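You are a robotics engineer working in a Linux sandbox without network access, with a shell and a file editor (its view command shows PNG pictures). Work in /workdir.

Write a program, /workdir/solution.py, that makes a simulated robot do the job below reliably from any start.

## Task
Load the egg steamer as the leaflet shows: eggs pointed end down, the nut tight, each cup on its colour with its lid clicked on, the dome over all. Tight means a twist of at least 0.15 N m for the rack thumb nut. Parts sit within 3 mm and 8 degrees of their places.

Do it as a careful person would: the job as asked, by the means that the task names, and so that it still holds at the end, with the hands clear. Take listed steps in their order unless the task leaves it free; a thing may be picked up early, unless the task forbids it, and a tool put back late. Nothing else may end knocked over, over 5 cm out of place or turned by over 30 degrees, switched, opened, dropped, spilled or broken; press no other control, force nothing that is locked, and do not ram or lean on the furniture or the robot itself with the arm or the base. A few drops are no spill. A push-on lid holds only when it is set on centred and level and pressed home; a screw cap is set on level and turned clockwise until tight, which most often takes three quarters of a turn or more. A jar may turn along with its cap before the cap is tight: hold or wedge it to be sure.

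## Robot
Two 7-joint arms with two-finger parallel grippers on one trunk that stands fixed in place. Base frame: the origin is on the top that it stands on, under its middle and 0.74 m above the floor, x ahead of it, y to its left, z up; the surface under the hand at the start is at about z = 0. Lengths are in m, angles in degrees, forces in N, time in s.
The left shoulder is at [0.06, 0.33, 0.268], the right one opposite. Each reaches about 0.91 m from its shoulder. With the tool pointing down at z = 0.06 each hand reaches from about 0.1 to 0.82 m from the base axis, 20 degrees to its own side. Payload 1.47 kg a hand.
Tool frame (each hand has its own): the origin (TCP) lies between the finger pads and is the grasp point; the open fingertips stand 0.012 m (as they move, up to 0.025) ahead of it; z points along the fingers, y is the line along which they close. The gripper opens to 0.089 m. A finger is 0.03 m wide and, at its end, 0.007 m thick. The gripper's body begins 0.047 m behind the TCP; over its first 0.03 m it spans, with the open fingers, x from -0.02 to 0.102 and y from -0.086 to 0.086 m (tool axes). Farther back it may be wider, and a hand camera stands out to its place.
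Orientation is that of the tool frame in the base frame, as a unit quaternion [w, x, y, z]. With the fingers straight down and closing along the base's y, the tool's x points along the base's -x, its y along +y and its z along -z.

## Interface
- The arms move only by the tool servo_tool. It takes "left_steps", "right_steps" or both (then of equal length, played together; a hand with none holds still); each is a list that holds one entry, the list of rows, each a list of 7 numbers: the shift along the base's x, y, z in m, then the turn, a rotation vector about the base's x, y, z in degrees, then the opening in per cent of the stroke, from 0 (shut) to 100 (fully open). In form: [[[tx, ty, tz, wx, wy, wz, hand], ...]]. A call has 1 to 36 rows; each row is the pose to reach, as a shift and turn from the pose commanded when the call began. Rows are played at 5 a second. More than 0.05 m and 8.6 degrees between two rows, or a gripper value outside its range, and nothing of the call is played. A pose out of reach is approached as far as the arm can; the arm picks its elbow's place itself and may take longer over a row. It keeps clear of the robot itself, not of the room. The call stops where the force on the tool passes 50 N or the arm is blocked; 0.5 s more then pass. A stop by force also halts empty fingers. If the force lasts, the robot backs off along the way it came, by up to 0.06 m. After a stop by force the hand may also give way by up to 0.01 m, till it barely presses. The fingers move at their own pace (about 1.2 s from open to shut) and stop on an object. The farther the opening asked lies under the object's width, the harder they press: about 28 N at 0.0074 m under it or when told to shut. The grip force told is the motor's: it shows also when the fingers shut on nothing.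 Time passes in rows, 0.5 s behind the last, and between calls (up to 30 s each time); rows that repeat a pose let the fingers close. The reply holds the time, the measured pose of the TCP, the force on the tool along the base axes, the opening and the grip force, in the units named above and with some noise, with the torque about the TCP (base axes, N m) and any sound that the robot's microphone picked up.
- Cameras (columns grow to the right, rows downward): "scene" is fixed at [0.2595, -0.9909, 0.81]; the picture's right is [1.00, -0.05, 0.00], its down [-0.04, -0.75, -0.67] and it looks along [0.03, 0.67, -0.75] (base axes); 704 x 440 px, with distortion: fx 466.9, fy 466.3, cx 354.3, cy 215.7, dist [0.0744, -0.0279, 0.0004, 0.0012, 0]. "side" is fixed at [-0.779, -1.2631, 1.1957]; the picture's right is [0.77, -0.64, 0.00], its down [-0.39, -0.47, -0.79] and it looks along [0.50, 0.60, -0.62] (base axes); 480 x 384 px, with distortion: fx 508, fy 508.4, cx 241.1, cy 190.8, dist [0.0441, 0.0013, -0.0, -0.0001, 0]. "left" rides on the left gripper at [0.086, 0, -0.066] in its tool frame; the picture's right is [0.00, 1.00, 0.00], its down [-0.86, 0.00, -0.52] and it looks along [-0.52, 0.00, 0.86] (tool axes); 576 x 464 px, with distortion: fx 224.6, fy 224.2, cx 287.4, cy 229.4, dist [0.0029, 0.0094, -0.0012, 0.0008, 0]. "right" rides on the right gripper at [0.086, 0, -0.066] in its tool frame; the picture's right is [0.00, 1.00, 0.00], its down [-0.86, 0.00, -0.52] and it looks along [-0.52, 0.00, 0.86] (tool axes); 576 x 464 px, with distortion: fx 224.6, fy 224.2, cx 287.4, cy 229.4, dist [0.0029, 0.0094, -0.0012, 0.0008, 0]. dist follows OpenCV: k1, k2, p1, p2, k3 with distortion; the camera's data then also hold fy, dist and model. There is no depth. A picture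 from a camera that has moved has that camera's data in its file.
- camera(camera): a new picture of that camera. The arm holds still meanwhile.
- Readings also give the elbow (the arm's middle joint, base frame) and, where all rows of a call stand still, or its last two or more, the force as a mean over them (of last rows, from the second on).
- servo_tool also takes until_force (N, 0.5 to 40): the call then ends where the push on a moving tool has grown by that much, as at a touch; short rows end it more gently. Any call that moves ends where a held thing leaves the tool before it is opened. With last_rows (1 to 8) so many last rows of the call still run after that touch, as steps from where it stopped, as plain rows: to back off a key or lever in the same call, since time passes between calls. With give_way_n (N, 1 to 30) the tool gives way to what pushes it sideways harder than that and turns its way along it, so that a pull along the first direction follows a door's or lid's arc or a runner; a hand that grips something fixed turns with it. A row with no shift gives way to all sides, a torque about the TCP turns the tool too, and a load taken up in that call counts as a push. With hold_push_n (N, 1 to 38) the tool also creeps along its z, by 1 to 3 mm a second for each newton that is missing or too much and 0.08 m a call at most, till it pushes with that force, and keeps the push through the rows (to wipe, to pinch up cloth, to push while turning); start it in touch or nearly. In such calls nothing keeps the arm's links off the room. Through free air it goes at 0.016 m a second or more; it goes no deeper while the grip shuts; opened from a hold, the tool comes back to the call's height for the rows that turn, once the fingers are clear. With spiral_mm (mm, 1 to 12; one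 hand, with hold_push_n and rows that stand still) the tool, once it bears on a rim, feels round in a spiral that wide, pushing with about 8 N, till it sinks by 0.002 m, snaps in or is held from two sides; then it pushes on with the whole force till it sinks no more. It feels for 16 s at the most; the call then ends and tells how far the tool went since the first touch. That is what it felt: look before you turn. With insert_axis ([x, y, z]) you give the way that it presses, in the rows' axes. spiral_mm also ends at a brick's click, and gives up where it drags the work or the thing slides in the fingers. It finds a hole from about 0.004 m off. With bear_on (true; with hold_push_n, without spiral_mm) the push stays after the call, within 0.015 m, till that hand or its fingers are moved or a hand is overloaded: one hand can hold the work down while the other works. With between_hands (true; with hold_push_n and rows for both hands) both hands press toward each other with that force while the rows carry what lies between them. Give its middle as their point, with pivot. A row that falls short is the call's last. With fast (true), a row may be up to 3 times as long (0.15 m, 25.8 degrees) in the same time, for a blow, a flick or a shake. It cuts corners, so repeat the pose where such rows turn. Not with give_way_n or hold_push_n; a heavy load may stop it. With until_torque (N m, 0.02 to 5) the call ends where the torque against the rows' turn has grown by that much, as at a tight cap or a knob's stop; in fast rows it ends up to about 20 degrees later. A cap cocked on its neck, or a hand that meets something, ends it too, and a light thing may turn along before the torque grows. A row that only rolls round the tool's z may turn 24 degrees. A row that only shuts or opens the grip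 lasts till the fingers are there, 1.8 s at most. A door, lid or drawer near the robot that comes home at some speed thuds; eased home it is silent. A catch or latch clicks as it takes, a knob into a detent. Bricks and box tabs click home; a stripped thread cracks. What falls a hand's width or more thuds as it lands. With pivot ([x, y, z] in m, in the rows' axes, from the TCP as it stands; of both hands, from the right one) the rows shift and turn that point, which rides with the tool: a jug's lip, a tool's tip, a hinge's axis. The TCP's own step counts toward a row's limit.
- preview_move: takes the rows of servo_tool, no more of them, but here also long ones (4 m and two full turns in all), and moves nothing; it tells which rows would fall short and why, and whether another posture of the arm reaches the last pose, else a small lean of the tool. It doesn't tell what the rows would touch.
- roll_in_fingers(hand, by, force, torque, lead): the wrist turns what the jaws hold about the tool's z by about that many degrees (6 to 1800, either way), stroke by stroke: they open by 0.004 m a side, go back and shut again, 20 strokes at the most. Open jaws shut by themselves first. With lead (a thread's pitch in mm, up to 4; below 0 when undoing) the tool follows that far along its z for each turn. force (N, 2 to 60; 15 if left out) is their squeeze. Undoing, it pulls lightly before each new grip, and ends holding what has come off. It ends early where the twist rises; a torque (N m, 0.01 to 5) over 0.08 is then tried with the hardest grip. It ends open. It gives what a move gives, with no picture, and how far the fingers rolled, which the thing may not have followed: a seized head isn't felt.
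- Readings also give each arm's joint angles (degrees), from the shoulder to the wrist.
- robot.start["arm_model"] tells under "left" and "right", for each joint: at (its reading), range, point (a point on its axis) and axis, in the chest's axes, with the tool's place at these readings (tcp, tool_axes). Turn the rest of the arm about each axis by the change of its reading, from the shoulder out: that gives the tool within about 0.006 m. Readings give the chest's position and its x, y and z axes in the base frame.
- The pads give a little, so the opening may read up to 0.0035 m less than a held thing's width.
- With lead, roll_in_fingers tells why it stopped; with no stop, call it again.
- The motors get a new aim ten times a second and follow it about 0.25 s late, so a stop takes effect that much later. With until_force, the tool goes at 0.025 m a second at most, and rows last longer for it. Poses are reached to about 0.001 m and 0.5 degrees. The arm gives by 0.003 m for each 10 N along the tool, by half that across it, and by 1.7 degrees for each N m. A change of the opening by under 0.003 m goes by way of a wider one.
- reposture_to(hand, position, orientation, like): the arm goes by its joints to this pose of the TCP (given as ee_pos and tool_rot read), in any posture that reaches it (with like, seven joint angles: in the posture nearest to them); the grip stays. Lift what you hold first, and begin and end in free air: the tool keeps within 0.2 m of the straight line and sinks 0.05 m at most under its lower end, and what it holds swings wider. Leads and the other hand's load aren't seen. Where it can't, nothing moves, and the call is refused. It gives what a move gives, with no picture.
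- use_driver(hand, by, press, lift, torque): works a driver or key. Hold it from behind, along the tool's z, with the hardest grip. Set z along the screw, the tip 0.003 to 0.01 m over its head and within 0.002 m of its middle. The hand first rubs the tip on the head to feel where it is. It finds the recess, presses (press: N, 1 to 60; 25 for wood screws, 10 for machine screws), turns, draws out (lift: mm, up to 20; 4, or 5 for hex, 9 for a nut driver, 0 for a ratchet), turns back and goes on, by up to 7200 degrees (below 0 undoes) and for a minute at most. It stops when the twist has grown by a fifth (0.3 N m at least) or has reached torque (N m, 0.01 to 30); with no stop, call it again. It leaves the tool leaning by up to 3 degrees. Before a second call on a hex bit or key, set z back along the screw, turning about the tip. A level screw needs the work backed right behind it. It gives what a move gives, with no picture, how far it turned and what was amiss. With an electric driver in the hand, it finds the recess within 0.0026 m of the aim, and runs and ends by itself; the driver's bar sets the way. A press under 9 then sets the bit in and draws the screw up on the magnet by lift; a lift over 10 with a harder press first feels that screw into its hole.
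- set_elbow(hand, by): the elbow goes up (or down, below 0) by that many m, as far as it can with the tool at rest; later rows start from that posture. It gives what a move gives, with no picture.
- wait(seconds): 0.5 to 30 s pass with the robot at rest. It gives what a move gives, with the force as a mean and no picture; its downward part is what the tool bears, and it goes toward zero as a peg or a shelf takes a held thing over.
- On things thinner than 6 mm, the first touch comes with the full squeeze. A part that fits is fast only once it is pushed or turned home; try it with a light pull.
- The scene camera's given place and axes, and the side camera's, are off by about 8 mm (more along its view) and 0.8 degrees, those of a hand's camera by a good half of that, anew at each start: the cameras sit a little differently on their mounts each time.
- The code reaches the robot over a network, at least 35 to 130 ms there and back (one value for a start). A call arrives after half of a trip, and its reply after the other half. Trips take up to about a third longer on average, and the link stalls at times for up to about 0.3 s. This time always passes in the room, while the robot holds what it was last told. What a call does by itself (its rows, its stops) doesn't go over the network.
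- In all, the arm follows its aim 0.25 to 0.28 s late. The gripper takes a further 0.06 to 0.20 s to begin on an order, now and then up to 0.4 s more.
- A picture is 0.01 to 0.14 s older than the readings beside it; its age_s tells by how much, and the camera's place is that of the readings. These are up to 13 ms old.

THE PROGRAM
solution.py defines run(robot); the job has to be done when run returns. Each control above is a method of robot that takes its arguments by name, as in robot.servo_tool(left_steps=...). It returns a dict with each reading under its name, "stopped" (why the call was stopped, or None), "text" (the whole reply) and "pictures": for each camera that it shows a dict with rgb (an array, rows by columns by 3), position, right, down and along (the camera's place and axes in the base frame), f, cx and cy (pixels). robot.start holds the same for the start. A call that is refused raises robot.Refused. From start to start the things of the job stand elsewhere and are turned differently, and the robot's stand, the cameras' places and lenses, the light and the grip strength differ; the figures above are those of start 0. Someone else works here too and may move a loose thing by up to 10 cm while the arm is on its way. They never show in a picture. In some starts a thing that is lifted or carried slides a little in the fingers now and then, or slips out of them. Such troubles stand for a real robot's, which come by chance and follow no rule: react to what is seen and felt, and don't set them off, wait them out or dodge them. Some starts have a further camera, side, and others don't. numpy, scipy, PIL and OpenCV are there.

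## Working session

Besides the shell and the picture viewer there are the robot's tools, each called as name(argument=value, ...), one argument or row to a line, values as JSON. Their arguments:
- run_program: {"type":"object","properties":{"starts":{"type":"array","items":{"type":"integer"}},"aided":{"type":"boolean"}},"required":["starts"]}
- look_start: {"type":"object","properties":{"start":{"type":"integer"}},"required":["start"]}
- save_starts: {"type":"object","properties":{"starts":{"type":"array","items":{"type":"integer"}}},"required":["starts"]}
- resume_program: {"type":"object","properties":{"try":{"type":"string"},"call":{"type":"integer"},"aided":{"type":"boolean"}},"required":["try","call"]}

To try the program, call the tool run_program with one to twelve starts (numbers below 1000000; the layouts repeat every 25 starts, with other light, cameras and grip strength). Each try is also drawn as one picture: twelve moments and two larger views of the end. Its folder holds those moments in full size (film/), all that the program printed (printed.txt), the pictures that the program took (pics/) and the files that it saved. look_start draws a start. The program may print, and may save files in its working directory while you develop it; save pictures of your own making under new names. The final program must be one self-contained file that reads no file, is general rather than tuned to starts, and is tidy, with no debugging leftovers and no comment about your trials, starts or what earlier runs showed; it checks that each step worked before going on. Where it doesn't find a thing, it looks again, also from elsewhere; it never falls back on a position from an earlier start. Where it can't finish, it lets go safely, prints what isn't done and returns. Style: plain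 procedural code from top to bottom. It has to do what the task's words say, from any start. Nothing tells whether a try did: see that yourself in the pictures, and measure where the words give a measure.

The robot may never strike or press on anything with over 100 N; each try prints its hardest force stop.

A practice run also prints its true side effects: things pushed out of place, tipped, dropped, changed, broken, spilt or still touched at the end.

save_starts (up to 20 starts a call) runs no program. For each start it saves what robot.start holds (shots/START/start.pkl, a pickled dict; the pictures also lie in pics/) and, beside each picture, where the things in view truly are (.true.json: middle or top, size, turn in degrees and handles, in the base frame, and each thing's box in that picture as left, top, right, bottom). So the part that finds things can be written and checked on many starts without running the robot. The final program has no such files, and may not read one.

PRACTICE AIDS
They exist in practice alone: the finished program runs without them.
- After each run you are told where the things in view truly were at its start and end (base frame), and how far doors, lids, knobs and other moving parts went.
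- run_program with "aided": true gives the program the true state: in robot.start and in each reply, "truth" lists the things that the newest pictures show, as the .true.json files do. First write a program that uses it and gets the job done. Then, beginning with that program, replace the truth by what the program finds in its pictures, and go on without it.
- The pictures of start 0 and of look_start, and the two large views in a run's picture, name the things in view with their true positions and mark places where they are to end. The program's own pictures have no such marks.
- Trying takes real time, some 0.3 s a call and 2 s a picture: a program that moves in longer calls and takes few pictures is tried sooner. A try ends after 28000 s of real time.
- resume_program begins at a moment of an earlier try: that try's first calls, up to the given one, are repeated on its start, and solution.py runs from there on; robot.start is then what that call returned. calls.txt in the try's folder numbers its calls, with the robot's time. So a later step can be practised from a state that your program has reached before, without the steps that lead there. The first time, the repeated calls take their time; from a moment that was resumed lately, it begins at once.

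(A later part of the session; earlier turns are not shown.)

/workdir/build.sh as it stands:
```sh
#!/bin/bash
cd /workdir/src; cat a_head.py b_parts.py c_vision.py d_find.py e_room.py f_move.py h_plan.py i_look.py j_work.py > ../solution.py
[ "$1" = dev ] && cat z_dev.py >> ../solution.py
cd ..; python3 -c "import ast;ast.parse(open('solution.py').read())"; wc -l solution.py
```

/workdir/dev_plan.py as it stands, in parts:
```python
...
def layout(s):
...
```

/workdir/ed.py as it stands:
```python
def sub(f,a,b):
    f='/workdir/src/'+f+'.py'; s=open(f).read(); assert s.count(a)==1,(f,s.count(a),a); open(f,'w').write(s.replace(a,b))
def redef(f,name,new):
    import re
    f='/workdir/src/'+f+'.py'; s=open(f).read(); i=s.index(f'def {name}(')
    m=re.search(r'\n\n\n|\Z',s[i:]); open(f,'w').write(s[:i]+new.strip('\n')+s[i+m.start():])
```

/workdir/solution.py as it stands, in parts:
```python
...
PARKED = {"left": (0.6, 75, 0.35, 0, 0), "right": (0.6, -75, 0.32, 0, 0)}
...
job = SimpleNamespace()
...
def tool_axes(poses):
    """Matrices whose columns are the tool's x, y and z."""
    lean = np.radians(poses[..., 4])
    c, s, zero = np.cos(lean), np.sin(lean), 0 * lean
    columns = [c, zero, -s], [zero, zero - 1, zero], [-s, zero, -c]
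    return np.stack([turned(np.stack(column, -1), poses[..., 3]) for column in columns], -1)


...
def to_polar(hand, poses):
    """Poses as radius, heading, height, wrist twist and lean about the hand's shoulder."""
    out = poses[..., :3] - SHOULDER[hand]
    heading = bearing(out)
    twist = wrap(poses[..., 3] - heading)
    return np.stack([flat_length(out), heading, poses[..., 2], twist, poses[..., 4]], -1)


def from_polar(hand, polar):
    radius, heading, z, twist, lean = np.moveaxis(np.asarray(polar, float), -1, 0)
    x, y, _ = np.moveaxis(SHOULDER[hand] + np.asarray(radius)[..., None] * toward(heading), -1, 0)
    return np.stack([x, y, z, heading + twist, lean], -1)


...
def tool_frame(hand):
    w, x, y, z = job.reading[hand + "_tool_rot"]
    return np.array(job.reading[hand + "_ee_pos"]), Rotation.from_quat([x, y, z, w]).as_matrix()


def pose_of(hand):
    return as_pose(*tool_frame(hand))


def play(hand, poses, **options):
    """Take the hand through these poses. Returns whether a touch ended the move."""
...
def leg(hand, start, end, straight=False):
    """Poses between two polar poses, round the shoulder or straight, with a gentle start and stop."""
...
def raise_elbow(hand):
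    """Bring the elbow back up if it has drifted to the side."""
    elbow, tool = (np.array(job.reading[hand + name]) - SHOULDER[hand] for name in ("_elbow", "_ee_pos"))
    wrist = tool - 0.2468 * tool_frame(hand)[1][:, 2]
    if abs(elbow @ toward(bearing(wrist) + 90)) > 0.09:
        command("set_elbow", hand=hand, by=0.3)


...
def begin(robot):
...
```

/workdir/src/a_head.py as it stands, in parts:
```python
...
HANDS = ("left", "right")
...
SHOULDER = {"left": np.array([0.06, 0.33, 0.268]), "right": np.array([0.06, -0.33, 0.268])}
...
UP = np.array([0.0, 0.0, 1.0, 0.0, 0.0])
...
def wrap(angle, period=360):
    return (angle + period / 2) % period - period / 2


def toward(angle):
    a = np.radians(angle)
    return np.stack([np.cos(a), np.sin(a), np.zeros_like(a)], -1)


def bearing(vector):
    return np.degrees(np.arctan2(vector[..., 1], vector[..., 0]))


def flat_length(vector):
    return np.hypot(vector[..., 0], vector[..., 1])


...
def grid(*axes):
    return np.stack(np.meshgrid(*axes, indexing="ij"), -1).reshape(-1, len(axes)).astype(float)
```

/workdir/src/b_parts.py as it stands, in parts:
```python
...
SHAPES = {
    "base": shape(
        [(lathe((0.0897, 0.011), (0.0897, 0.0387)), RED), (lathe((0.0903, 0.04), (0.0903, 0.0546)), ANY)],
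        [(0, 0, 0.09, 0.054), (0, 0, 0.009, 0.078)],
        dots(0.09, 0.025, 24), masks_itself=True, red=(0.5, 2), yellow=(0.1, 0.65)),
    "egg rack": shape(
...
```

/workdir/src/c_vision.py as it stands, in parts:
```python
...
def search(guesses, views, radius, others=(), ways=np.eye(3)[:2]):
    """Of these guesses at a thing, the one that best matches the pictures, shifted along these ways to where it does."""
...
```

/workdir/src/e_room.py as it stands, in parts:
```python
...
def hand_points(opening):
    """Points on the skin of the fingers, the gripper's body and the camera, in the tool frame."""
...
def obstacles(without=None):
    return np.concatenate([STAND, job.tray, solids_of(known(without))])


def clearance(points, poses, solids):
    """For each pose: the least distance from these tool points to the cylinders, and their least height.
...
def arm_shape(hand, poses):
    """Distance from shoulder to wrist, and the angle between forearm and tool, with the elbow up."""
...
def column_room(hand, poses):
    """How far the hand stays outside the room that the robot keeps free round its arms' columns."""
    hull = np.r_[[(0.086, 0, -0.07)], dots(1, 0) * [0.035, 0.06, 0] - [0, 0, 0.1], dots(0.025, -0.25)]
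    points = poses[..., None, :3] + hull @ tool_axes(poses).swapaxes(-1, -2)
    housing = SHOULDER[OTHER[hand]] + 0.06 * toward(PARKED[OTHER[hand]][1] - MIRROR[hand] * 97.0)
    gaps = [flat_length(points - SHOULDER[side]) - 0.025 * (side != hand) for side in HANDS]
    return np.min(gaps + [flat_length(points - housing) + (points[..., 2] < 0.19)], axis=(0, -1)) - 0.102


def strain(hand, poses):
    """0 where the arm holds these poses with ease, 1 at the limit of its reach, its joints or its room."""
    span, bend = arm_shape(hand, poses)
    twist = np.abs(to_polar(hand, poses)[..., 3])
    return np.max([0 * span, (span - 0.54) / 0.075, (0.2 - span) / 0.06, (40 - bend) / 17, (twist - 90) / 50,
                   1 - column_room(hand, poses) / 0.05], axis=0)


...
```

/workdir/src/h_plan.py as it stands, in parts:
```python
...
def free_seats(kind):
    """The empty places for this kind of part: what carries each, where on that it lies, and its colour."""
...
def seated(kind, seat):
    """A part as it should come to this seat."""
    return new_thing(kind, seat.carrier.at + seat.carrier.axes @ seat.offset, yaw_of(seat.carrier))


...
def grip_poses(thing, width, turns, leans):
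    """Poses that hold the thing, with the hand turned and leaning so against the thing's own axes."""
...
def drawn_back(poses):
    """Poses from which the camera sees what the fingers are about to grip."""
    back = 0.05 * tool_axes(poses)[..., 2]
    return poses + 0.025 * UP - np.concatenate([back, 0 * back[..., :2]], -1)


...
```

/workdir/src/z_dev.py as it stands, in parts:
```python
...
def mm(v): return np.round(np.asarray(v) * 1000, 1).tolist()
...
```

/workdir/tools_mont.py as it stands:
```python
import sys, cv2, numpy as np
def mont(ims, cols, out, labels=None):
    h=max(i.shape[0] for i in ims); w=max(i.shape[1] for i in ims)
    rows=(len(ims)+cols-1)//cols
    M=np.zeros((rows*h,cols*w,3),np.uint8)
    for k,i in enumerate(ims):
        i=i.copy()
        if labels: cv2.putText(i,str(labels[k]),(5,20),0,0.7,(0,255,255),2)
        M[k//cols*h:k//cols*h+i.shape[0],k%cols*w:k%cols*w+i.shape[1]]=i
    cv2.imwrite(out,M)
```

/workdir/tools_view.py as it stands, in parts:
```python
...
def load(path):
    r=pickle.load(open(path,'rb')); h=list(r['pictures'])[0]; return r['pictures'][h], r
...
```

```bash
cd /workdir && export OMP_NUM_THREADS=1 && python3 - <<'E'
from dev_plan import *
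for s in range(25):
    T=layout(s)
    base=[t for t in T if t.kind=='base'][0]
    out=[]
    for t in T:
        for h in HANDS:
            d=flat_length(t.at-SHOULDER[h])
            if d<0.15: out.append(f"{t.kind}:{h[0]} r{d*1e3:.0f} b{bearing(t.at-SHOULDER[h]):.0f} base{flat_length(t.at-base.at)*1e3:.0f}/{wrap(bearing(base.at-t.at)-bearing(t.at-SHOULDER[h])):.0f}")
    print(s,len(T),mm(base.at[:2]),'; '.join(out))
E
```

```text
0 20 [320.0, -209.0] post:l r144 b-64 base454/-0; cup:r r108 b21 base179/6; cup:r r135 b-16 base205/67
1 20 [266.0, -212.0] nut:l r141 b-55 base444/-18
2 20 [251.0, -248.0] cup:r r92 b-82 base249/127
3 20 [228.0, -247.0] cup:r r145 b-41 base186/112; cup:r r97 b-88 base244/136; nut:l r124 b-97 base490/29
4 20 [284.0, -257.0] 
5 20 [264.0, -260.0] nut:l r138 b-54 base494/-22
6 20 [323.0, -268.0] cup:r r105 b-6 base175/31
7 20 [257.0, -263.0] cup:r r110 b-64 base223/112
8 20 [236.0, -256.0] cup:r r94 b-76 base225/123; nut:l r128 b-75 base484/2
9 20 [236.0, -263.0] cup:r r116 b-58 base202/114
10 20 [361.0, -162.0] cup:r r142 b39 base206/-17; cup:r r139 b-9 base251/58
11 20 [361.0, -170.0] post:l r140 b-55 base444/-6; cup:r r141 b11 base210/29; nut:l r124 b-23 base488/-44
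12 20 [301.0, -259.0] cup:r r104 b-61 base250/101
13 20 [311.0, -285.0] cup:r r115 b-44 base209/80
14 20 [367.0, -270.0] cup:r r129 b-32 base235/65
15 20 [349.0, -169.0] post:l r131 b-32 base465/-36; cup:r r123 b51 base221/-33; cup:r r108 b-11 base258/56
16 20 [364.0, -164.0] cup:r r130 b29 base217/0; nut:l r127 b-7 base510/-62
17 20 [313.0, -264.0] 
18 20 [275.0, -280.0] cup:r r106 b-64 base222/104
19 20 [264.0, -213.0] nut:l r116 b-65 base465/-6
20 20 [341.0, -252.0] cup:r r140 b-14 base184/52
21 20 [369.0, -163.0] 
22 20 [278.0, -258.0] cup:r r118 b-44 base203/93
23 16 [353.0, -267.0] cup:r r141 b4 base161/14; cup:r r132 b-37 base235/74
24 20 [280.0, -133.0] egg:l r145 b-57 base370/-11; cup:r r146 b22 base165/37; cup:r r102 b51 base196/-14; nut:l r131 b17 base511/-97; lid:r r142 b-83 base394/142; lid:r r132 b-26 base274/94
```

```bash
cd /workdir && ./build.sh && cat >> solution.py <<'E'

import pickle,time
def prev(hand,poses,op):
    at, axes = tool_frame(hand)
    turns = Rotation.from_matrix(tool_axes(poses) @ axes.T).as_rotvec(degrees=True)
    rows = np.column_stack([poses[:, :3] - at, turns, np.full(len(poses), op)])
    try: r=job.robot.preview_move(**{hand+'_steps':[rows.tolist()]})
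    except job.robot.Refused as e: return 'REFUSED '+str(e)
    return r['text']
def goto(hand,polar):
    s=to_polar(hand,pose_of(hand)); P=leg(hand,s,np.array(polar,float))
    if len(P): play(hand,P)
    raise_elbow(hand)
    print(hand,polar,job.reading[hand+'_elbow'],job.reading[hand+'_joint angles'])

def run(robot):
    begin(robot); R=[]
    goto('left',[.55,75,.35,0,0])
    goto('right',[.3,20,.25,0,20])
    ds=np.r_[.25,.22,.19,np.arange(.17,.059,-.005)]
    for op,zs,tws,leans in ((60,(.015,.03,.045,.06,.075,.09,.12,.16),(0,20,40,60,90),(15,25,35,45,55)),(0,(.03,.09),(0,40,90),(35,)),(100,(.03,.09),(0,40,90),(35,))):
      for z in zs:
        for tw in tws:
          for lean in leans:
                P=from_polar('right',np.column_stack([ds,20+0*ds,z+0*ds,tw+0*ds,lean+0*ds]))
                R.append((op,z,tw,lean,P,prev('right',P,op)))
    pickle.dump(R,open('prev.pkl','wb'))
E
```

```text
1502 solution.py
```

run_program(
  starts=[0],
  aided=true,
)

```text
start 0: the program ran to its end; ended at 46 s after 216 calls; force stops 0; side effects: none; picture: runs/023_start0/film.png
truly, at the start (base frame, m): egg steamer base middle [0.32, -0.209, 0.039], turned -80.0 degrees; egg rack middle [0.398, 0.052, 0.01], turned -58.0 degrees; brown egg middle [0.164, 0.069, 0.032], turned -91.0 degrees; brown egg middle [0.163, 0.011, 0.032], turned -91.0 degrees; brown egg middle [0.163, -0.047, 0.032], turned -91.0 degrees; brown egg middle [0.222, 0.068, 0.032], turned -91.0 degrees; brown egg middle [0.221, 0.01, 0.032], turned -91.0 degrees; brown egg middle [0.221, -0.048, 0.032], turned -91.0 degrees; tier post middle [0.123, 0.2, 0.041], turned -76.0 degrees; cup rack middle [0.36, 0.268, 0.01], turned -119.0 degrees; green egg bite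 cup middle [0.161, -0.291, 0.015], turned -113.0 degrees; orange egg bite cup middle [0.19, -0.368, 0.015], turned -117.0 degrees; green egg bite cup middle [0.319, -0.392, 0.015], turned -81.0 degrees; orange egg bite cup middle [0.236, -0.449, 0.015], turned -91.0 degrees; steamer dome middle [0.457, -0.43, 0.075], turned -88.0 degrees; rack thumb nut middle [0.203, 0.199, 0.009], turned -102.0 degrees
truly, at the end (base frame, m): egg steamer base middle [0.32, -0.209, 0.039], turned -80.0 degrees; egg rack middle [0.398, 0.052, 0.01], turned -58.0 degrees; brown egg middle [0.164, 0.069, 0.032], turned -91.0 degrees; brown egg middle [0.163, 0.011, 0.032], turned -91.0 degrees; brown egg middle [0.163, -0.047, 0.032], turned -91.0 degrees; brown egg middle [0.222, 0.068, 0.032], turned -91.0 degrees; brown egg middle [0.221, 0.01, 0.032], turned -91.0 degrees; brown egg middle [0.221, -0.048, 0.032], turned -91.0 degrees; tier post middle [0.123, 0.2, 0.041], turned -76.0 degrees; cup rack middle [0.36, 0.268, 0.01], turned -119.0 degrees; green egg bite cup middle [0.161, -0.291, 0.015], turned -113.0 degrees; orange egg bite cup middle [0.19, -0.368, 0.015], turned -117.0 degrees; green egg bite cup middle [0.319, -0.392, 0.015], turned -81.0 degrees; orange egg bite cup middle [0.236, -0.449, 0.015], turned -91.0 degrees; steamer dome middle [0.457, -0.43, 0.075], turned -88.0 degrees; rack thumb nut middle [0.203, 0.199, 0.009], turned -102.0 degrees
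left [0.55, 75, 0.35, 0, 0] [0.1558, 0.4417, 0.525] [-31.6, 23.4, -57.8, 77.2, 19.6, 89.9, -12.2]
right [0.3, 20, 0.25, 0, 20] [0.0219, -0.3225, 0.563] [5.3, -16.9, 13.3, 128.4, 2.7, 88.3, -3.2]
```

```bash
cd /workdir && export OMP_NUM_THREADS=1 && python3 - <<'E'
from dv import *
R=pickle.load(open('runs/023_start0/prev.pkl','rb'))
print(R[10][-1])
last=None
for op,z,tw,lean,P,txt in R:
    m=re.search(r'\(row (\d+): ([^;]*); short by ([\d.]+) m',txt)
    if (op,z)!=last: print('\nop',op,'z',z,end=''); last=(op,z)
    if lean==15 or op!=60: print(f'\n  tw{tw:3d}',end=' ')
    if m:
        k=int(m[1])-1; r=flat_length(P[k,:3]-SHOULDER['right'])+float(m[3])
        p=from_polar('right',[r,20,z,tw,lean])
        print(f"L{lean}:{r*1e3:4.0f}{'M' if 'meet' in m[2] else m[2][:8]} c{column_room('right',p)*1e3:3.0f} s{arm_shape('right',p)[0]*1e3:3.0f}",end=' | ')
    else: print(f'L{lean}: ok',end=' | ')
E
```

```text
right hand would fall short: row 14, 15, 16, 17, 18, 19, 20, 21, 22, 23, 24, 25, 26 (row 14: the arm would meet the robot's body; short by 0.006 m and 0.0 degrees; no clear posture reaches the last pose from here)

op 60 z 0.015
  tw  0 L15: 114M c  4 s105 | L25:  87M c -4 s122 | L35:  78M c  5 s157 | L45:  75M c 19 s197 | L55:  73M c 33 s237 | 
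  tw 20 L15: 115M c  6 s103 | L25:  89M c -3 s122 | L35:  87M c 12 s163 | L45:  85M c 27 s204 | L55:  82M c 40 s242 | 
  tw 40 L15: 126M c  4 s107 | L25: 110M c  6 s133 | L35: 108M c 21 s173 | L45: 104M c 33 s211 | L55: 102M c 46 s250 | 
  tw 60 L15: 136M c  1 s104 | L25: 128M c  6 s134 | L35: 126M c 18 s172 | L45: 124M c 30 s209 | L55: 122M c 41 s246 | 
  tw 90 L15: 170M c 11 s113 | L25: 164M c 10 s132 | L35: 157M c 11 s156 | L45: 151M c 13 s185 | L55: 148M c 18 s218 | 
op 60 z 0.03
  tw  0 L15: 113M c  3 s105 | L25:  95M c  4 s132 | L35:  88M c 15 s167 | L45:  90M c 34 s211 | L55:  89M c 49 s250 | 
  tw 20 L15: 115M c  6 s105 | L25:  99M c  7 s133 | L35:  99M c 24 s175 | L45: 102M c 44 s219 | L55: 102M c 60 s259 | 
  tw 40 L15: 124M c  2 s106 | L25: 118M c 13 s141 | L35: 120M c 32 s184 | L45: 122M c 49 s226 | L55: 122M c 63 s265 | 
  tw 60 L15: 136M c  1 s105 | L25: 133M c 11 s139 | L35: 134M c 25 s177 | L45: 135M c 40 s216 | L55: 135M c 52 s253 | 
  tw 90 L15: 164M c  5 s105 | L25: 161M c  7 s126 | L35: 157M c 11 s153 | L45: 151M c 13 s181 | L55: 148M c 18 s213 | 
op 60 z 0.045
  tw  0 L15: 104M c -6 s101 | L25:  92M c  1 s132 | L35:  90M c 17 s171 | L45:  90M c 34 s211 | L55:  89M c 49 s248 | 
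  tw 20 L15: 106M c -3 s100 | L25: 102M c 10 s138 | L35: 103M c 28 s180 | L45: 103M c 45 s220 | L55: 102M c 60 s257 | 
  tw 40 L15: 121M c -1 s107 | L25: 123M c 18 s148 | L35: 123M c 34 s188 | L45: 123M c 50 s226 | L55: 122M c 63 s263 | 
  tw 60 L15: 135M c -0 s107 | L25: 136M c 14 s143 | L35: 136M c 27 s180 | L45: 136M c 41 s216 | L55: 135M c 52 s251 | 
  tw 90 L15: 169M c 10 s111 | L25: 156M c  3 s121 | L35: 154M c  8 s149 | L45: 151M c 13 s178 | L55: 148M c 18 s210 | 
op 60 z 0.06
  tw  0 L15: 104M c -6 s107 | L25:  90M c -1 s134 | L35:  91M c 18 s174 | L45:  90M c 34 s212 | L55:  89M c 49 s248 | 
  tw 20 L15: 106M c -3 s106 | L25: 103M c 11 s143 | L35: 103M c 28 s183 | L45: 103M c 45 s221 | L55: 102M c 60 s256 | 
  tw 40 L15: 121M c -1 s112 | L25: 123M c 18 s152 | L35: 123M c 34 s190 | L45: 123M c 50 s227 | L55: 122M c 63 s262 | 
  tw 60 L15: 135M c -0 s112 | L25: 136M c 14 s146 | L35: 136M c 27 s181 | L45: 136M c 41 s216 | L55: 135M c 52 s250 | 
  tw 90 L15: 155M c -4 s102 | L25: 150M c -3 s119 | L35: 144M c -0 s142 | L45: 145M c  9 s174 | L55: 145M c 16 s205 | 
op 60 z 0.075
  tw  0 L15:  96M c-14 s108 | L25:  90M c -1 s140 | L35:  91M c 18 s178 | L45:  90M c 34 s214 | L55:  89M c 49 s248 | 
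  tw 20 L15: 101M c -8 s110 | L25: 103M c 11 s149 | L35: 103M c 28 s186 | L45: 103M c 45 s223 | L55: 102M c 60 s257 | 
  tw 40 L15: 121M c -1 s119 | L25: 123M c 18 s157 | L35: 123M c 34 s193 | L45: 123M c 50 s229 | L55: 122M c 63 s262 | 
  tw 60 L15: 135M c -0 s119 | L25: 136M c 14 s151 | L35: 136M c 27 s184 | L45: 136M c 41 s218 | L55: 135M c 52 s250 | 
  tw 90 L15: 155M c -4 s108 | L25: 150M c -3 s124 | L35: 143M c -1 s144 | L45: 143M c  7 s173 | L55: 143M c 15 s203 | 
op 60 z 0.09
  tw  0 L15: 100M c-10 s121 | L25:  90M c -1 s148 | L35:  90M c 17 s182 | L45:  86M c 30 s213 | L55:  84M c 44 s244 | 
  tw 20 L15: 104M c -5 s122 | L25: 103M c 11 s156 | L35: 103M c 28 s191 | L45:  99M c 41 s222 | L55:  96M c 54 s252 | 
  tw 40 L15: 126M c  4 s132 | L25: 123M c 18 s163 | L35: 123M c 34 s197 | L45: 119M c 46 s228 | L55: 117M c 59 s258 | 
  tw 60 L15: 135M c -0 s127 | L25: 136M c 14 s157 | L35: 135M c 26 s188 | L45: 133M c 38 s218 | L55: 131M c 49 s247 | 
  tw 90 L15: 155M c -4 s116 | L25: 150M c -3 s130 | L35: 143M c -1 s148 | L45: 142M c  6 s174 | L55: 142M c 14 s202 | 
op 60 z 0.12
  tw  0 L15:  98M c-12 s141 | L25:  80M c-11 s158 | L35:  78M c  5 s185 | L45:  78M c 22 s214 | L55:  77M c 37 s242 | 
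  tw 20 L15: 102M c -7 s142 | L25:  87M c -5 s161 | L35:  88M c 13 s191 | L45:  88M c 30 s220 | L55:  87M c 45 s248 | 
  tw 40 L15: 108M c-13 s140 | L25: 109M c  5 s169 | L35: 110M c 23 s199 | L45: 109M c 37 s227 | L55: 108M c 51 s255 | 
  tw 60 L15: 123M c-12 s139 | L25: 123M c  2 s164 | L35: 123M c 16 s191 | L45: 123M c 29 s218 | L55: 123M c 42 s245 | 
  tw 90 L15: 155M c -4 s136 | L25: 152M c -1 s148 | L35: 145M c  1 s163 | L45: 138M c  3 s180 | L55: 133M c  8 s201 | 
op 60 z 0.16
  tw  0 L15:  99M c-11 s175 | L25:  83M c -8 s189 | L35:  78M c  5 s209 | L45:  78M c 22 s232 | L55:  76M c 36 s253 | 
  tw 20 L15: 100M c -9 s174 | L25:  87M c -5 s190 | L35:  88M c 13 s214 | L45:  88M c 30 s238 | L55:  85M c 43 s258 | 
  tw 40 L15: 108M c-13 s173 | L25: 109M c  5 s196 | L35: 110M c 23 s221 | L45: 109M c 37 s244 | L55: 108M c 51 s266 | 
  tw 60 L15: 123M c-12 s171 | L25: 123M c  2 s191 | L35: 123M c 16 s213 | L45: 123M c 29 s234 | L55: 122M c 41 s255 | 
  tw 90 L15: 146M c-12 s162 | L25: 145M c -7 s173 | L35: 143M c -1 s185 | L45: 135M c  1 s197 | L55: 131M c  6 s212 | 
op 0 z 0.03
  tw  0 L35:  88M c 15 s167 | 
  tw 40 L35: 120M c 32 s184 | 
  tw 90 L35: 157M c 11 s153 | 
op 0 z 0.09
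  tw  0 L35:  90M c 17 s182 | 
  tw 40 L35: 123M c 34 s197 | 
  tw 90 L35: 143M c -1 s148 | 
op 100 z 0.03
  tw  0 L35:  88M c 15 s167 | 
  tw 40 L35: 120M c 32 s184 | 
  tw 90 L35: 157M c 11 s153 | 
op 100 z 0.09
  tw  0 L35:  90M c 17 s182 | 
  tw 40 L35: 123M c 34 s197 | 
  tw 90 L35: 143M c -1 s148 | 
```

```bash
cd /workdir && export OMP_NUM_THREADS=1 && cp -r src tmp/src_bak_022 && python3 - <<'E'
from ed import *
sub('e_room','hull = np.r_[[(0.086, 0, -0.07)], dots','hull = np.r_[[(0.086, 0, -0.07)], grid([0], [-0.044, 0.044], [0]), dots')
sub('e_room','(0.2 - span) / 0.06','(0.2 - span) / 0.075')
E
python3 - <<'E'
from dev_plan import *
import itertools
def stage(s,ncups=0):
    T=layout(s); job.things=T; job.failed=[]; job.hand='right'
    job.base=base=[t for t in T if t.kind=='base'][0]; base.seat='table'
    job.tray=np.array([[*t.at[:2],.036,0,.021] for t in T if t.kind=='egg'])
    job.far_edge=float(max(t.at[0]+SHAPES[t.kind].radius for t in T if t.kind in('base','egg rack','cup rack')))+.035
    for kind in ['egg rack']+['egg']*6+['post','cup rack','nut']:
        t=[t for t in T if t.kind==kind and not t.seat][0]; s_=free_seats(kind)[0]; q=seated(kind,s_); t.at,t.axes,t.seat=q.at,q.axes,s_
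    return T
for s in (0,6,24):
    T=stage(s); cup=min([t for t in T if t.kind=='cup'],key=lambda t:flat_length(t.at-SHOULDER['right']))
    job.things=[t for t in T if t.kind!='cup' or t is cup]
    O=grid(np.arange(0,360,3),np.arange(-65,66,5))
    for shift in (0,.004,.008,.011):
      for rise in (0,.004):
        P=grip_poses(cup,.0455,*O.T); P[:,:3]+=shift*toward(P[:,3]); P[:,2]+=rise
        g,low=clearance(hand_points(.0535),P,obstacles(cup))
        for h in HANDS:
            st=np.max([strain(h,p) for p in (P,P+.025*UP,drawn_back(P))],0)
            ok=(st<1)&(g>.001)&(low>.002)
            if ok.any():
                mg=np.where(ok,np.minimum((1-st)*.05,g),-1); k=mg.argmax()
                print(s,shift,rise,h,ok.sum(),'best',O[k],'twist',to_polar(h,P[k])[3].round(),f'gap{g[k]*1e3:.1f} strain{st[k]:.2f} low{low[k]*1e3:.0f}', 'leans',sorted(set(O[ok,1])))
E
```

```text
0 0.008 0 right 1 best [348.  20.] twist -30.0 gap3.6 strain0.97 low12 leans [np.float64(20.0)]
0 0.008 0.004 right 1 best [348.  20.] twist -30.0 gap3.6 strain0.97 low16 leans [np.float64(20.0)]
0 0.011 0 right 2 best [345.  20.] twist -32.0 gap2.6 strain0.96 low12 leans [np.float64(20.0)]
0 0.011 0.004 right 2 best [345.  20.] twist -32.0 gap2.6 strain0.96 low16 leans [np.float64(20.0)]
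6 0 0 right 7 best [330.  40.] twist -22.0 gap1.6 strain0.97 low4 leans [np.float64(25.0), np.float64(30.0), np.float64(35.0), np.float64(40.0)]
6 0 0.004 right 7 best [339.  25.] twist -14.0 gap3.0 strain0.90 low16 leans [np.float64(25.0), np.float64(30.0), np.float64(35.0), np.float64(40.0)]
6 0.004 0 right 14 best [330.  35.] twist -22.0 gap4.7 strain0.91 low12 leans [np.float64(20.0), np.float64(25.0), np.float64(30.0), np.float64(35.0), np.float64(40.0)]
6 0.004 0.004 right 16 best [330.  35.] twist -22.0 gap4.7 strain0.91 low16 leans [np.float64(20.0), np.float64(25.0), np.float64(30.0), np.float64(35.0), np.float64(40.0)]
6 0.008 0 right 24 best [330.  25.] twist -21.0 gap7.8 strain0.88 low12 leans [np.float64(20.0), np.float64(25.0), np.float64(30.0), np.float64(35.0), np.float64(40.0)]
6 0.008 0.004 right 25 best [330.  25.] twist -21.0 gap7.8 strain0.88 low16 leans [np.float64(20.0), np.float64(25.0), np.float64(30.0), np.float64(35.0), np.float64(40.0)]
6 0.011 0 right 26 best [327.  25.] twist -24.0 gap7.4 strain0.87 low12 leans [np.float64(20.0), np.float64(25.0), np.float64(30.0), np.float64(35.0), np.float64(40.0)]
6 0.011 0.004 right 27 best [327.  25.] twist -24.0 gap7.4 strain0.87 low16 leans [np.float64(20.0), np.float64(25.0), np.float64(30.0), np.float64(35.0), np.float64(40.0)]
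24 0 0.004 right 1 best [69. 30.] twist 17.0 gap1.5 strain0.98 low16 leans [np.float64(30.0)]
24 0.004 0 right 3 best [72. 30.] twist 19.0 gap3.3 strain0.95 low12 leans [np.float64(25.0), np.float64(30.0)]
24 0.004 0.004 right 4 best [72. 30.] twist 19.0 gap4.6 strain0.95 low16 leans [np.float64(25.0), np.float64(30.0)]
24 0.008 0 right 9 best [72. 25.] twist 19.0 gap5.9 strain0.89 low12 leans [np.float64(20.0), np.float64(25.0), np.float64(30.0), np.float64(35.0), np.float64(40.0)]
24 0.008 0.004 right 11 best [72. 25.] twist 19.0 gap5.9 strain0.89 low16 leans [np.float64(20.0), np.float64(25.0), np.float64(30.0), np.float64(35.0), np.float64(40.0)]
24 0.011 0 right 16 best [75. 25.] twist 21.0 gap8.1 strain0.87 low12 leans [np.float64(20.0), np.float64(25.0), np.float64(30.0), np.float64(35.0), np.float64(40.0)]
24 0.011 0.004 right 19 best [75. 25.] twist 21.0 gap11.1 strain0.87 low16 leans [np.float64(20.0), np.float64(25.0), np.float64(30.0), np.float64(35.0), np.float64(40.0)]
```

```bash
cd /workdir && python3 - <<'E'
s=open('solution.py').read()
s=s[:s.rindex('def run(robot):')]+'''def run(robot):
    begin(robot); R=[]
    goto('left',[.55,75,.35,0,0])
    ds=np.r_[.25,.21,.18,np.arange(.16,.079,-.0025)]
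    for hand,bs in (('right',(50,20,-10,-45,-85)),('left',(10,-30,-60,-95))):
      for b in bs:
        goto(hand,[.3,b,.27,0,20])
        for z,lean,tws in ((.06,35,(-60,-45,-30,-15,0,15,30,45,60)),(.035,20,(-45,-30,0,30,45)),(.035,15,(-45,-30,0,30,45)),(.035,10,(-30,0,30))):
          for tw in tws:
                P=from_polar(hand,np.column_stack([ds,b+0*ds,z+0*ds,tw+0*ds,lean+0*ds]))
                R.append((hand,b,z,tw,lean,P,prev(hand,P,60)))
      goto(hand,PARKED[hand])
    pickle.dump(R,open('prev.pkl','wb'))
'''
open('solution.py','w').write(s)
E
```

```text
(no output)
```

run_program(
  starts=[0],
  aided=true,
)

```text
start 0: the program crashed; ended at 68 s after 189 calls; force stops 0; side effects: none; picture: runs/024_start0/film.png
truly, at the start (base frame, m): egg steamer base middle [0.32, -0.209, 0.039], turned -80.0 degrees; egg rack middle [0.398, 0.052, 0.01], turned -58.0 degrees; brown egg middle [0.164, 0.069, 0.032], turned -91.0 degrees; brown egg middle [0.163, 0.011, 0.032], turned -91.0 degrees; brown egg middle [0.163, -0.047, 0.032], turned -91.0 degrees; brown egg middle [0.222, 0.068, 0.032], turned -91.0 degrees; brown egg middle [0.221, 0.01, 0.032], turned -91.0 degrees; brown egg middle [0.221, -0.048, 0.032], turned -91.0 degrees; tier post middle [0.123, 0.2, 0.041], turned -76.0 degrees; cup rack middle [0.36, 0.268, 0.01], turned -119.0 degrees; green egg bite cup middle [0.161, -0.291, 0.015], turned -113.0 degrees; orange egg bite cup middle [0.19, -0.368, 0.015], turned -117.0 degrees; green egg bite cup middle [0.319, -0.392, 0.015], turned -81.0 degrees; orange egg bite cup middle [0.236, -0.449, 0.015], turned -91.0 degrees; steamer dome middle [0.457, -0.43, 0.075], turned -88.0 degrees; rack thumb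 nut middle [0.203, 0.199, 0.009], turned -102.0 degrees
truly, at the end (base frame, m): egg steamer base middle [0.32, -0.209, 0.039], turned -80.0 degrees; egg rack middle [0.398, 0.052, 0.01], turned -58.0 degrees; brown egg middle [0.164, 0.069, 0.032], turned -91.0 degrees; brown egg middle [0.163, 0.011, 0.032], turned -91.0 degrees; brown egg middle [0.163, -0.047, 0.032], turned -91.0 degrees; brown egg middle [0.222, 0.068, 0.032], turned -91.0 degrees; brown egg middle [0.221, 0.01, 0.032], turned -91.0 degrees; brown egg middle [0.221, -0.048, 0.032], turned -91.0 degrees; tier post middle [0.123, 0.2, 0.041], turned -76.0 degrees; cup rack middle [0.36, 0.268, 0.01], turned -119.0 degrees; green egg bite cup middle [0.161, -0.291, 0.015], turned -113.0 degrees; orange egg bite cup middle [0.19, -0.368, 0.015], turned -117.0 degrees; green egg bite cup middle [0.319, -0.392, 0.015], turned -81.0 degrees; orange egg bite cup middle [0.236, -0.449, 0.015], turned -91.0 degrees; steamer dome middle [0.457, -0.43, 0.075], turned -88.0 degrees; rack thumb nut middle [0.203, 0.199, 0.009], turned -102.0 degrees
left [0.55, 75, 0.35, 0, 0] [0.1558, 0.4417, 0.525] [-31.6, 23.4, -57.8, 77.2, 19.6, 89.9, -12.2]
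right [0.3, 50, 0.27, 0, 20] [0.0029, -0.3285, 0.56] [20.8, -19.1, 25.6, 125.6, 5.7, 91.7, -7.0]
right [0.3, 20, 0.27, 0, 20] [0.0185, -0.3256, 0.5628] [7.0, -17.7, 11.1, 125.8, 2.8, 91.5, -3.4]
right [0.3, -10, 0.27, 0, 20] [0.0242, -0.3258, 0.5629] [-6.7, -17.1, -2.8, 126.0, -0.7, 91.3, 0.6]
right [0.3, -45, 0.27, 0, 20] [0.0081, -0.33, 0.5644] [-23.0, -18.6, -19.4, 125.7, -4.3, 91.7, 5.2]
right [0.3, -85, 0.27, 0, 20] [-0.0119, -0.3041, 0.5536] [-42.0, -22.2, -36.7, 125.4, -9.5, 92.7, 12.1]
right (0.6, -75, 0.32, 0, 0) [0.1551, -0.4994, 0.4949] [-50.7, 31.1, -38.2, 65.2, 18.7, 89.7, -9.9]
left [0.3, 10, 0.27, 0, 20] [0.0176, 0.3678, 0.5583] [17.6, -19.2, -24.1, 125.7, -5.8, 91.7, 7.0]
left [0.3, -30, 0.27, 0, 20] [0.0351, 0.3536, 0.5643] [35.0, -17.2, -3.8, 125.6, -1.1, 91.7, 1.7]
left [0.3, -60, 0.27, 0, 20] [0.0296, 0.3555, 0.5642] [50.7, -17.5, 7.9, 126.1, 2.0, 91.5, -2.6]
Traceback (most recent call last):
  File "solution.py", line 1524, in run
    goto(hand,[.3,b,.27,0,20])
    ~~~~^^^^^^^^^^^^^^^^^^^^^^
  File "solution.py", line 1514, in goto
    if len(P): play(hand,P)
               ~~~~^^^^^^^^
  File "solution.py", line 751, in play
    raise Trouble(stopped or "the arm fell short of its aim")
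<run_path>.Trouble: the arm fell short of its aim
```

```bash
cd /workdir && export OMP_NUM_THREADS=1 && python3 - <<'E'
from dv import *
R=pickle.load(open('runs/024_start0/prev.pkl','rb'))
last=None
for hand,b,z,tw,lean,P,txt in R:
    m=re.search(r'\(row (\d+): ([^;]*); short by ([\d.]+) m and ([\d.]+)',txt)
    if (hand,b,lean)!=last: print(f'\n{hand} b{b} L{lean}',end=': '); last=(hand,b,lean)
    if m:
        k=int(m[1])-1; p=P[k]; r=flat_length(p[:3]-SHOULDER[hand])
        f=flat_length(p[:3]+np.array([[0,.044,0],[0,-.044,0]])@tool_axes(p).T-SHOULDER[hand]).min()
        print(f"{tw}: r{r*1e3:.0f}+{float(m[3])*1e3:.0f}{'' if 'meet' in m[2] else m[2][:8]} D{(f+float(m[3]))*1e3:.0f}"+(f" s{arm_shape(hand,p)[0]*1e3:3.0f} a{m[4]}" if lean<30 else ''),end=' | ')
    else: print(f'{tw}: ok',end=' | ')
E
```

```text
Traceback (most recent call last):
  File "<stdin>", line 2, in <module>
FileNotFoundError: [Errno 2] No such file or directory: 'runs/024_start0/prev.pkl'
```

```bash
cd /workdir && python3 - <<'E'
s=open('solution.py').read()
s=s.replace("goto(hand,[.3,b,.27,0,20])","goto(hand,[.3,max(b,-65) if hand=='left' else b,.27,0,20])")
open('solution.py','w').write(s)
E
```

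```text
(no output)
```

run_program(
  starts=[0],
  aided=true,
)

```text
start 0: the program ran to its end; ended at 83 s after 213 calls; force stops 0; side effects: none; picture: runs/025_start0/film.png
truly, at the start (base frame, m): egg steamer base middle [0.32, -0.209, 0.039], turned -80.0 degrees; egg rack middle [0.398, 0.052, 0.01], turned -58.0 degrees; brown egg middle [0.164, 0.069, 0.032], turned -91.0 degrees; brown egg middle [0.163, 0.011, 0.032], turned -91.0 degrees; brown egg middle [0.163, -0.047, 0.032], turned -91.0 degrees; brown egg middle [0.222, 0.068, 0.032], turned -91.0 degrees; brown egg middle [0.221, 0.01, 0.032], turned -91.0 degrees; brown egg middle [0.221, -0.048, 0.032], turned -91.0 degrees; tier post middle [0.123, 0.2, 0.041], turned -76.0 degrees; cup rack middle [0.36, 0.268, 0.01], turned -119.0 degrees; green egg bite cup middle [0.161, -0.291, 0.015], turned -113.0 degrees; orange egg bite cup middle [0.19, -0.368, 0.015], turned -117.0 degrees; green egg bite cup middle [0.319, -0.392, 0.015], turned -81.0 degrees; orange egg bite cup middle [0.236, -0.449, 0.015], turned -91.0 degrees; steamer dome middle [0.457, -0.43, 0.075], turned -88.0 degrees; rack thumb nut middle [0.203, 0.199, 0.009], turned -102.0 degrees
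truly, at the end (base frame, m): egg steamer base middle [0.32, -0.209, 0.039], turned -80.0 degrees; egg rack middle [0.398, 0.052, 0.01], turned -58.0 degrees; brown egg middle [0.164, 0.069, 0.032], turned -91.0 degrees; brown egg middle [0.163, 0.011, 0.032], turned -91.0 degrees; brown egg middle [0.163, -0.047, 0.032], turned -91.0 degrees; brown egg middle [0.222, 0.068, 0.032], turned -91.0 degrees; brown egg middle [0.221, 0.01, 0.032], turned -91.0 degrees; brown egg middle [0.221, -0.048, 0.032], turned -91.0 degrees; tier post middle [0.123, 0.2, 0.041], turned -76.0 degrees; cup rack middle [0.36, 0.268, 0.01], turned -119.0 degrees; green egg bite cup middle [0.161, -0.291, 0.015], turned -113.0 degrees; orange egg bite cup middle [0.19, -0.368, 0.015], turned -117.0 degrees; green egg bite cup middle [0.319, -0.392, 0.015], turned -81.0 degrees; orange egg bite cup middle [0.236, -0.449, 0.015], turned -91.0 degrees; steamer dome middle [0.457, -0.43, 0.075], turned -88.0 degrees; rack thumb nut middle [0.203, 0.199, 0.009], turned -102.0 degrees
left [0.55, 75, 0.35, 0, 0] [0.1518, 0.4417, 0.526] [-32.9, 22.6, -55.8, 77.5, 18.7, 89.5, -11.8]
right [0.3, 50, 0.27, 0, 20] [0.0019, -0.3295, 0.56] [20.8, -19.3, 25.3, 125.8, 6.1, 91.6, -7.3]
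right [0.3, 20, 0.27, 0, 20] [0.0195, -0.3256, 0.5628] [7.0, -17.6, 11.2, 125.7, 2.6, 91.7, -3.3]
right [0.3, -10, 0.27, 0, 20] [0.0232, -0.3258, 0.5629] [-6.8, -17.2, -2.9, 126.0, -0.7, 91.1, 0.8]
right [0.3, -45, 0.27, 0, 20] [0.0081, -0.33, 0.5634] [-22.9, -18.7, -19.2, 125.7, -4.3, 92.0, 5.7]
right [0.3, -85, 0.27, 0, 20] [-0.0119, -0.3051, 0.5536] [-41.9, -22.0, -37.0, 125.2, -9.3, 92.9, 11.6]
right (0.6, -75, 0.32, 0, 0) [0.1551, -0.4984, 0.4949] [-50.5, 30.8, -38.2, 65.9, 18.5, 89.1, -10.0]
left [0.3, 10, 0.27, 0, 20] [0.0186, 0.3688, 0.5583] [18.3, -19.0, -24.6, 125.6, -6.0, 91.8, 7.2]
left [0.3, -30, 0.27, 0, 20] [0.0339, 0.356, 0.5654] [35.6, -17.3, -4.7, 125.7, -0.8, 91.4, 1.3]
left [0.3, -60, 0.27, 0, 20] [0.0273, 0.3556, 0.562] [48.6, -17.8, 9.8, 126.2, 2.2, 91.5, -2.8]
left [0.3, -65, 0.27, 0, 20] [0.0257, 0.3525, 0.5637] [50.8, -17.3, 12.4, 125.3, 2.7, 91.7, -3.4]
left (0.6, 75, 0.35, 0, 0) [0.1615, 0.5083, 0.4868] [-48.1, 36.0, -49.0, 56.3, 26.4, 97.3, -12.6]
```

```bash
cd /workdir && export OMP_NUM_THREADS=1 && python3 - <<'E'
from dv import *
R=pickle.load(open('runs/025_start0/prev.pkl','rb'))
last=None
for hand,b,z,tw,lean,P,txt in R:
    m=re.search(r'\(row (\d+): ([^;]*); short by ([\d.]+) m and ([\d.]+)',txt)
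    if (hand,b,lean)!=last: print(f'\n{hand} b{b} L{lean}',end=': '); last=(hand,b,lean)
    if m:
        k=int(m[1])-1; p=P[k]; r=flat_length(p[:3]-SHOULDER[hand])
        f=flat_length(p[:3]+np.array([[0,.044,0],[0,-.044,0]])@tool_axes(p).T-SHOULDER[hand]).min()
        print(f"{tw}: r{r*1e3:.0f}+{float(m[3])*1e3:.0f}{'' if 'meet' in m[2] else m[2][:8]} "+(f"s{arm_shape(hand,p)[0]*1e3:3.0f}" if lean<30 else f'D{(f+float(m[3]))*1e3:.0f}'),end='|')
    else: print(f'{tw}: ok',end=' | ')
E
```

```text
right b50 L35: -60: r127+6 D98|-45: r122+5 D102|-30: r112+5 D103|-15: r100+4 D102|0: r87+3 D101|15: r80+5 D86|30: r97+5 D90|45: r115+3 D92|60: r125+4 D94|
right b50 L20: -45: r125+3 s125|-30: r110+5 s119|0: r87+4 s104|30: r95+5 s105|45: r110+5 s111|
right b50 L15: -45: r122+3 s103|-30: r110+5 s 98|0: r97+3joint 2, s 91|30: r100+5joint 2, s 89|45: r110+4 s 91|
right b50 L10: -30: r132+5 s 99|0: r122+4joint 4  s 93|30: r132+5 s 99|
right b20 L35: -60: r132+5 D102|-45: r125+5 D104|-30: r115+4 D105|-15: r100+5 D103|0: r85+5 D101|15: r92+4 D96|30: r107+5 D99|45: r122+4 D101|60: r130+4 D98|
right b20 L20: -45: r122+6 s123|-30: r112+3 s121|0: r90+5 s106|30: r105+4 s114|45: r120+3 s120|
right b20 L15: -45: r122+5 s103|-30: r110+5 s 98|0: r105+3 s 99|30: r110+5 s 98|45: r120+5 s101|
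right b20 L10: -30: r132+5 s 99|0: r127+5 s 98|30: r130+5 s 96|
right b-10 L35: -60: r132+5 D102|-45: r125+4 D103|-30: r112+4 D102|-15: r97+4 D100|0: r82+5 D98|15: r100+3 D101|30: r115+3 D104|45: r125+5 D104|60: r132+5 D102|
right b-10 L20: -45: r125+3 s125|-30: r110+4 s119|0: r92+5 s108|30: r112+3 s121|45: r125+4 s125|
right b-10 L15: -45: r122+5 s103|-30: r110+4 s 98|0: r102+3 s 96|30: r110+5 s 98|45: r122+6 s103|
right b-10 L10: -30: r132+5 s 99|0: r120+5joint 2, s 91|30: r127+5joint 4  s 94|
right b-45 L35: -60: r125+5 D95|-45: r115+5 D94|-30: r100+5 D92|-15: r82+4 D87|0: r85+5 D101|15: r100+4 D102|30: r112+5 D103|45: r122+5 D102|60: r130+3 D97|
right b-45 L20: -45: r112+5 s113|-30: r97+4 s107|0: r92+3 s108|30: r110+5 s119|45: r122+4 s123|
right b-45 L15: -45: r115+6 s 96|-30: r110+5 s 98|0: r102+5 s 96|30: r110+5 s 98|45: r120+5 s101|
right b-45 L10: -30: r127+4joint 4  s 94|0: r122+5 s 93|30: r125+5joint 4  s 91|
right b-85 L35: -60: r115+3 D83|-45: r110+3 D88|-30: r100+5 D92|-15: r87+6 D93|0: ok | 15: r92+3 D95|30: r105+4 D95|45: r115+4 D93|60: r120+3 D88|
right b-85 L20: -45: r107+4 s109|-30: r97+5 s107|0: r87+3 s104|30: r102+4 s112|45: r112+4 s113|
right b-85 L15: -45: r115+5joint 4  s 96|-30: r105+5joint 2, s 93|0: r100+5joint 4  s 94|30: r102+4joint 2, s 91|45: r115+3 s 96|
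right b-85 L10: -30: r130+5 s 96|0: r122+6joint 4  s 93|30: r128+4joint 4  s 94|
left b10 L35: -60: r135+4 D103|-45: r127+5 D106|-30: r115+5 D106|-15: r100+5 D103|0: r85+5 D101|15: r97+3 D99|30: r112+4 D102|45: r125+5 D104|60: r135+3 D102|
left b10 L20: -45: r125+5 s125|-30: r112+4 s121|0: r95+4 s111|30: r110+3 s119|45: r122+5 s123|
left b10 L15: -45: r125+4 s105|-30: r112+4 s100|0: r105+4 s 99|30: r107+5joint 4  s 96|45: r122+4 s103|
left b10 L10: -30: r127+5joint 4  s 94|0: r122+5joint 4  s 93|30: r130+5joint 4  s 96|
left b-30 L35: -60: r130+5 D99|-45: r122+4 D101|-30: r107+5 D99|-15: r92+3 D95|0: r87+4 D102|15: r102+3 D104|30: r115+5 D106|45: r127+4 D105|60: r132+5 D102|
left b-30 L20: -45: r120+3 s120|-30: r105+3 s114|0: r90+5 s106|30: r112+4 s121|45: r125+4 s125|
left b-30 L15: -45: r122+4 s103|-30: r107+5joint 4  s 96|0: r105+4 s 99|30: r112+4 s100|45: r122+6 s103|
left b-30 L10: -30: r130+5joint 4  s 96|0: r125+5joint 4  s 96|30: r135+3 s101|
left b-60 L35: -60: r120+5 D90|-45: r110+4 D89|-30: r92+5 D85|-15: r80+4 D85|0: r82+5 D98|15: r97+4 D100|30: r110+5 D101|45: r120+4 D98|60: r125+4 D94|
left b-60 L20: -45: r107+3 s109|-30: r90+5 s100|0: r82+5 s 99|30: r107+5 s117|45: r122+5 s123|
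left b-60 L15: -45: r107+4joint 2, s 89|-30: r100+4joint 2, s 89|0: r95+4joint 2, s 89|30: r110+4 s 98|45: r117+5 s 98|
left b-60 L10: -30: r127+4joint 4  s 94|0: r122+5 s 93|30: r130+4 s 96|
left b-95 L35: -60: r250+82 D295|-45: r250+66 D287|-30: r250+56 D287|-15: r250+44 D286|0: r250+32 D286|15: r250+60 D302|30: r250+53 D284|45: r250+36 D257|60: r250+24 D237|
left b-95 L20: -45: r250+71 s246|-30: r250+51 s256|0: r250+16 s264|30: r250+62 s256|45: r250+54 s246|
left b-95 L15: -45: r250+70 s227|-30: r250+50 s235|0: r250+15 s242|30: r250+57 s235|45: r250+54 s227|
left b-95 L10: -30: r250+49 s214|0: r250+12 s219|30: r250+36 s214|
```

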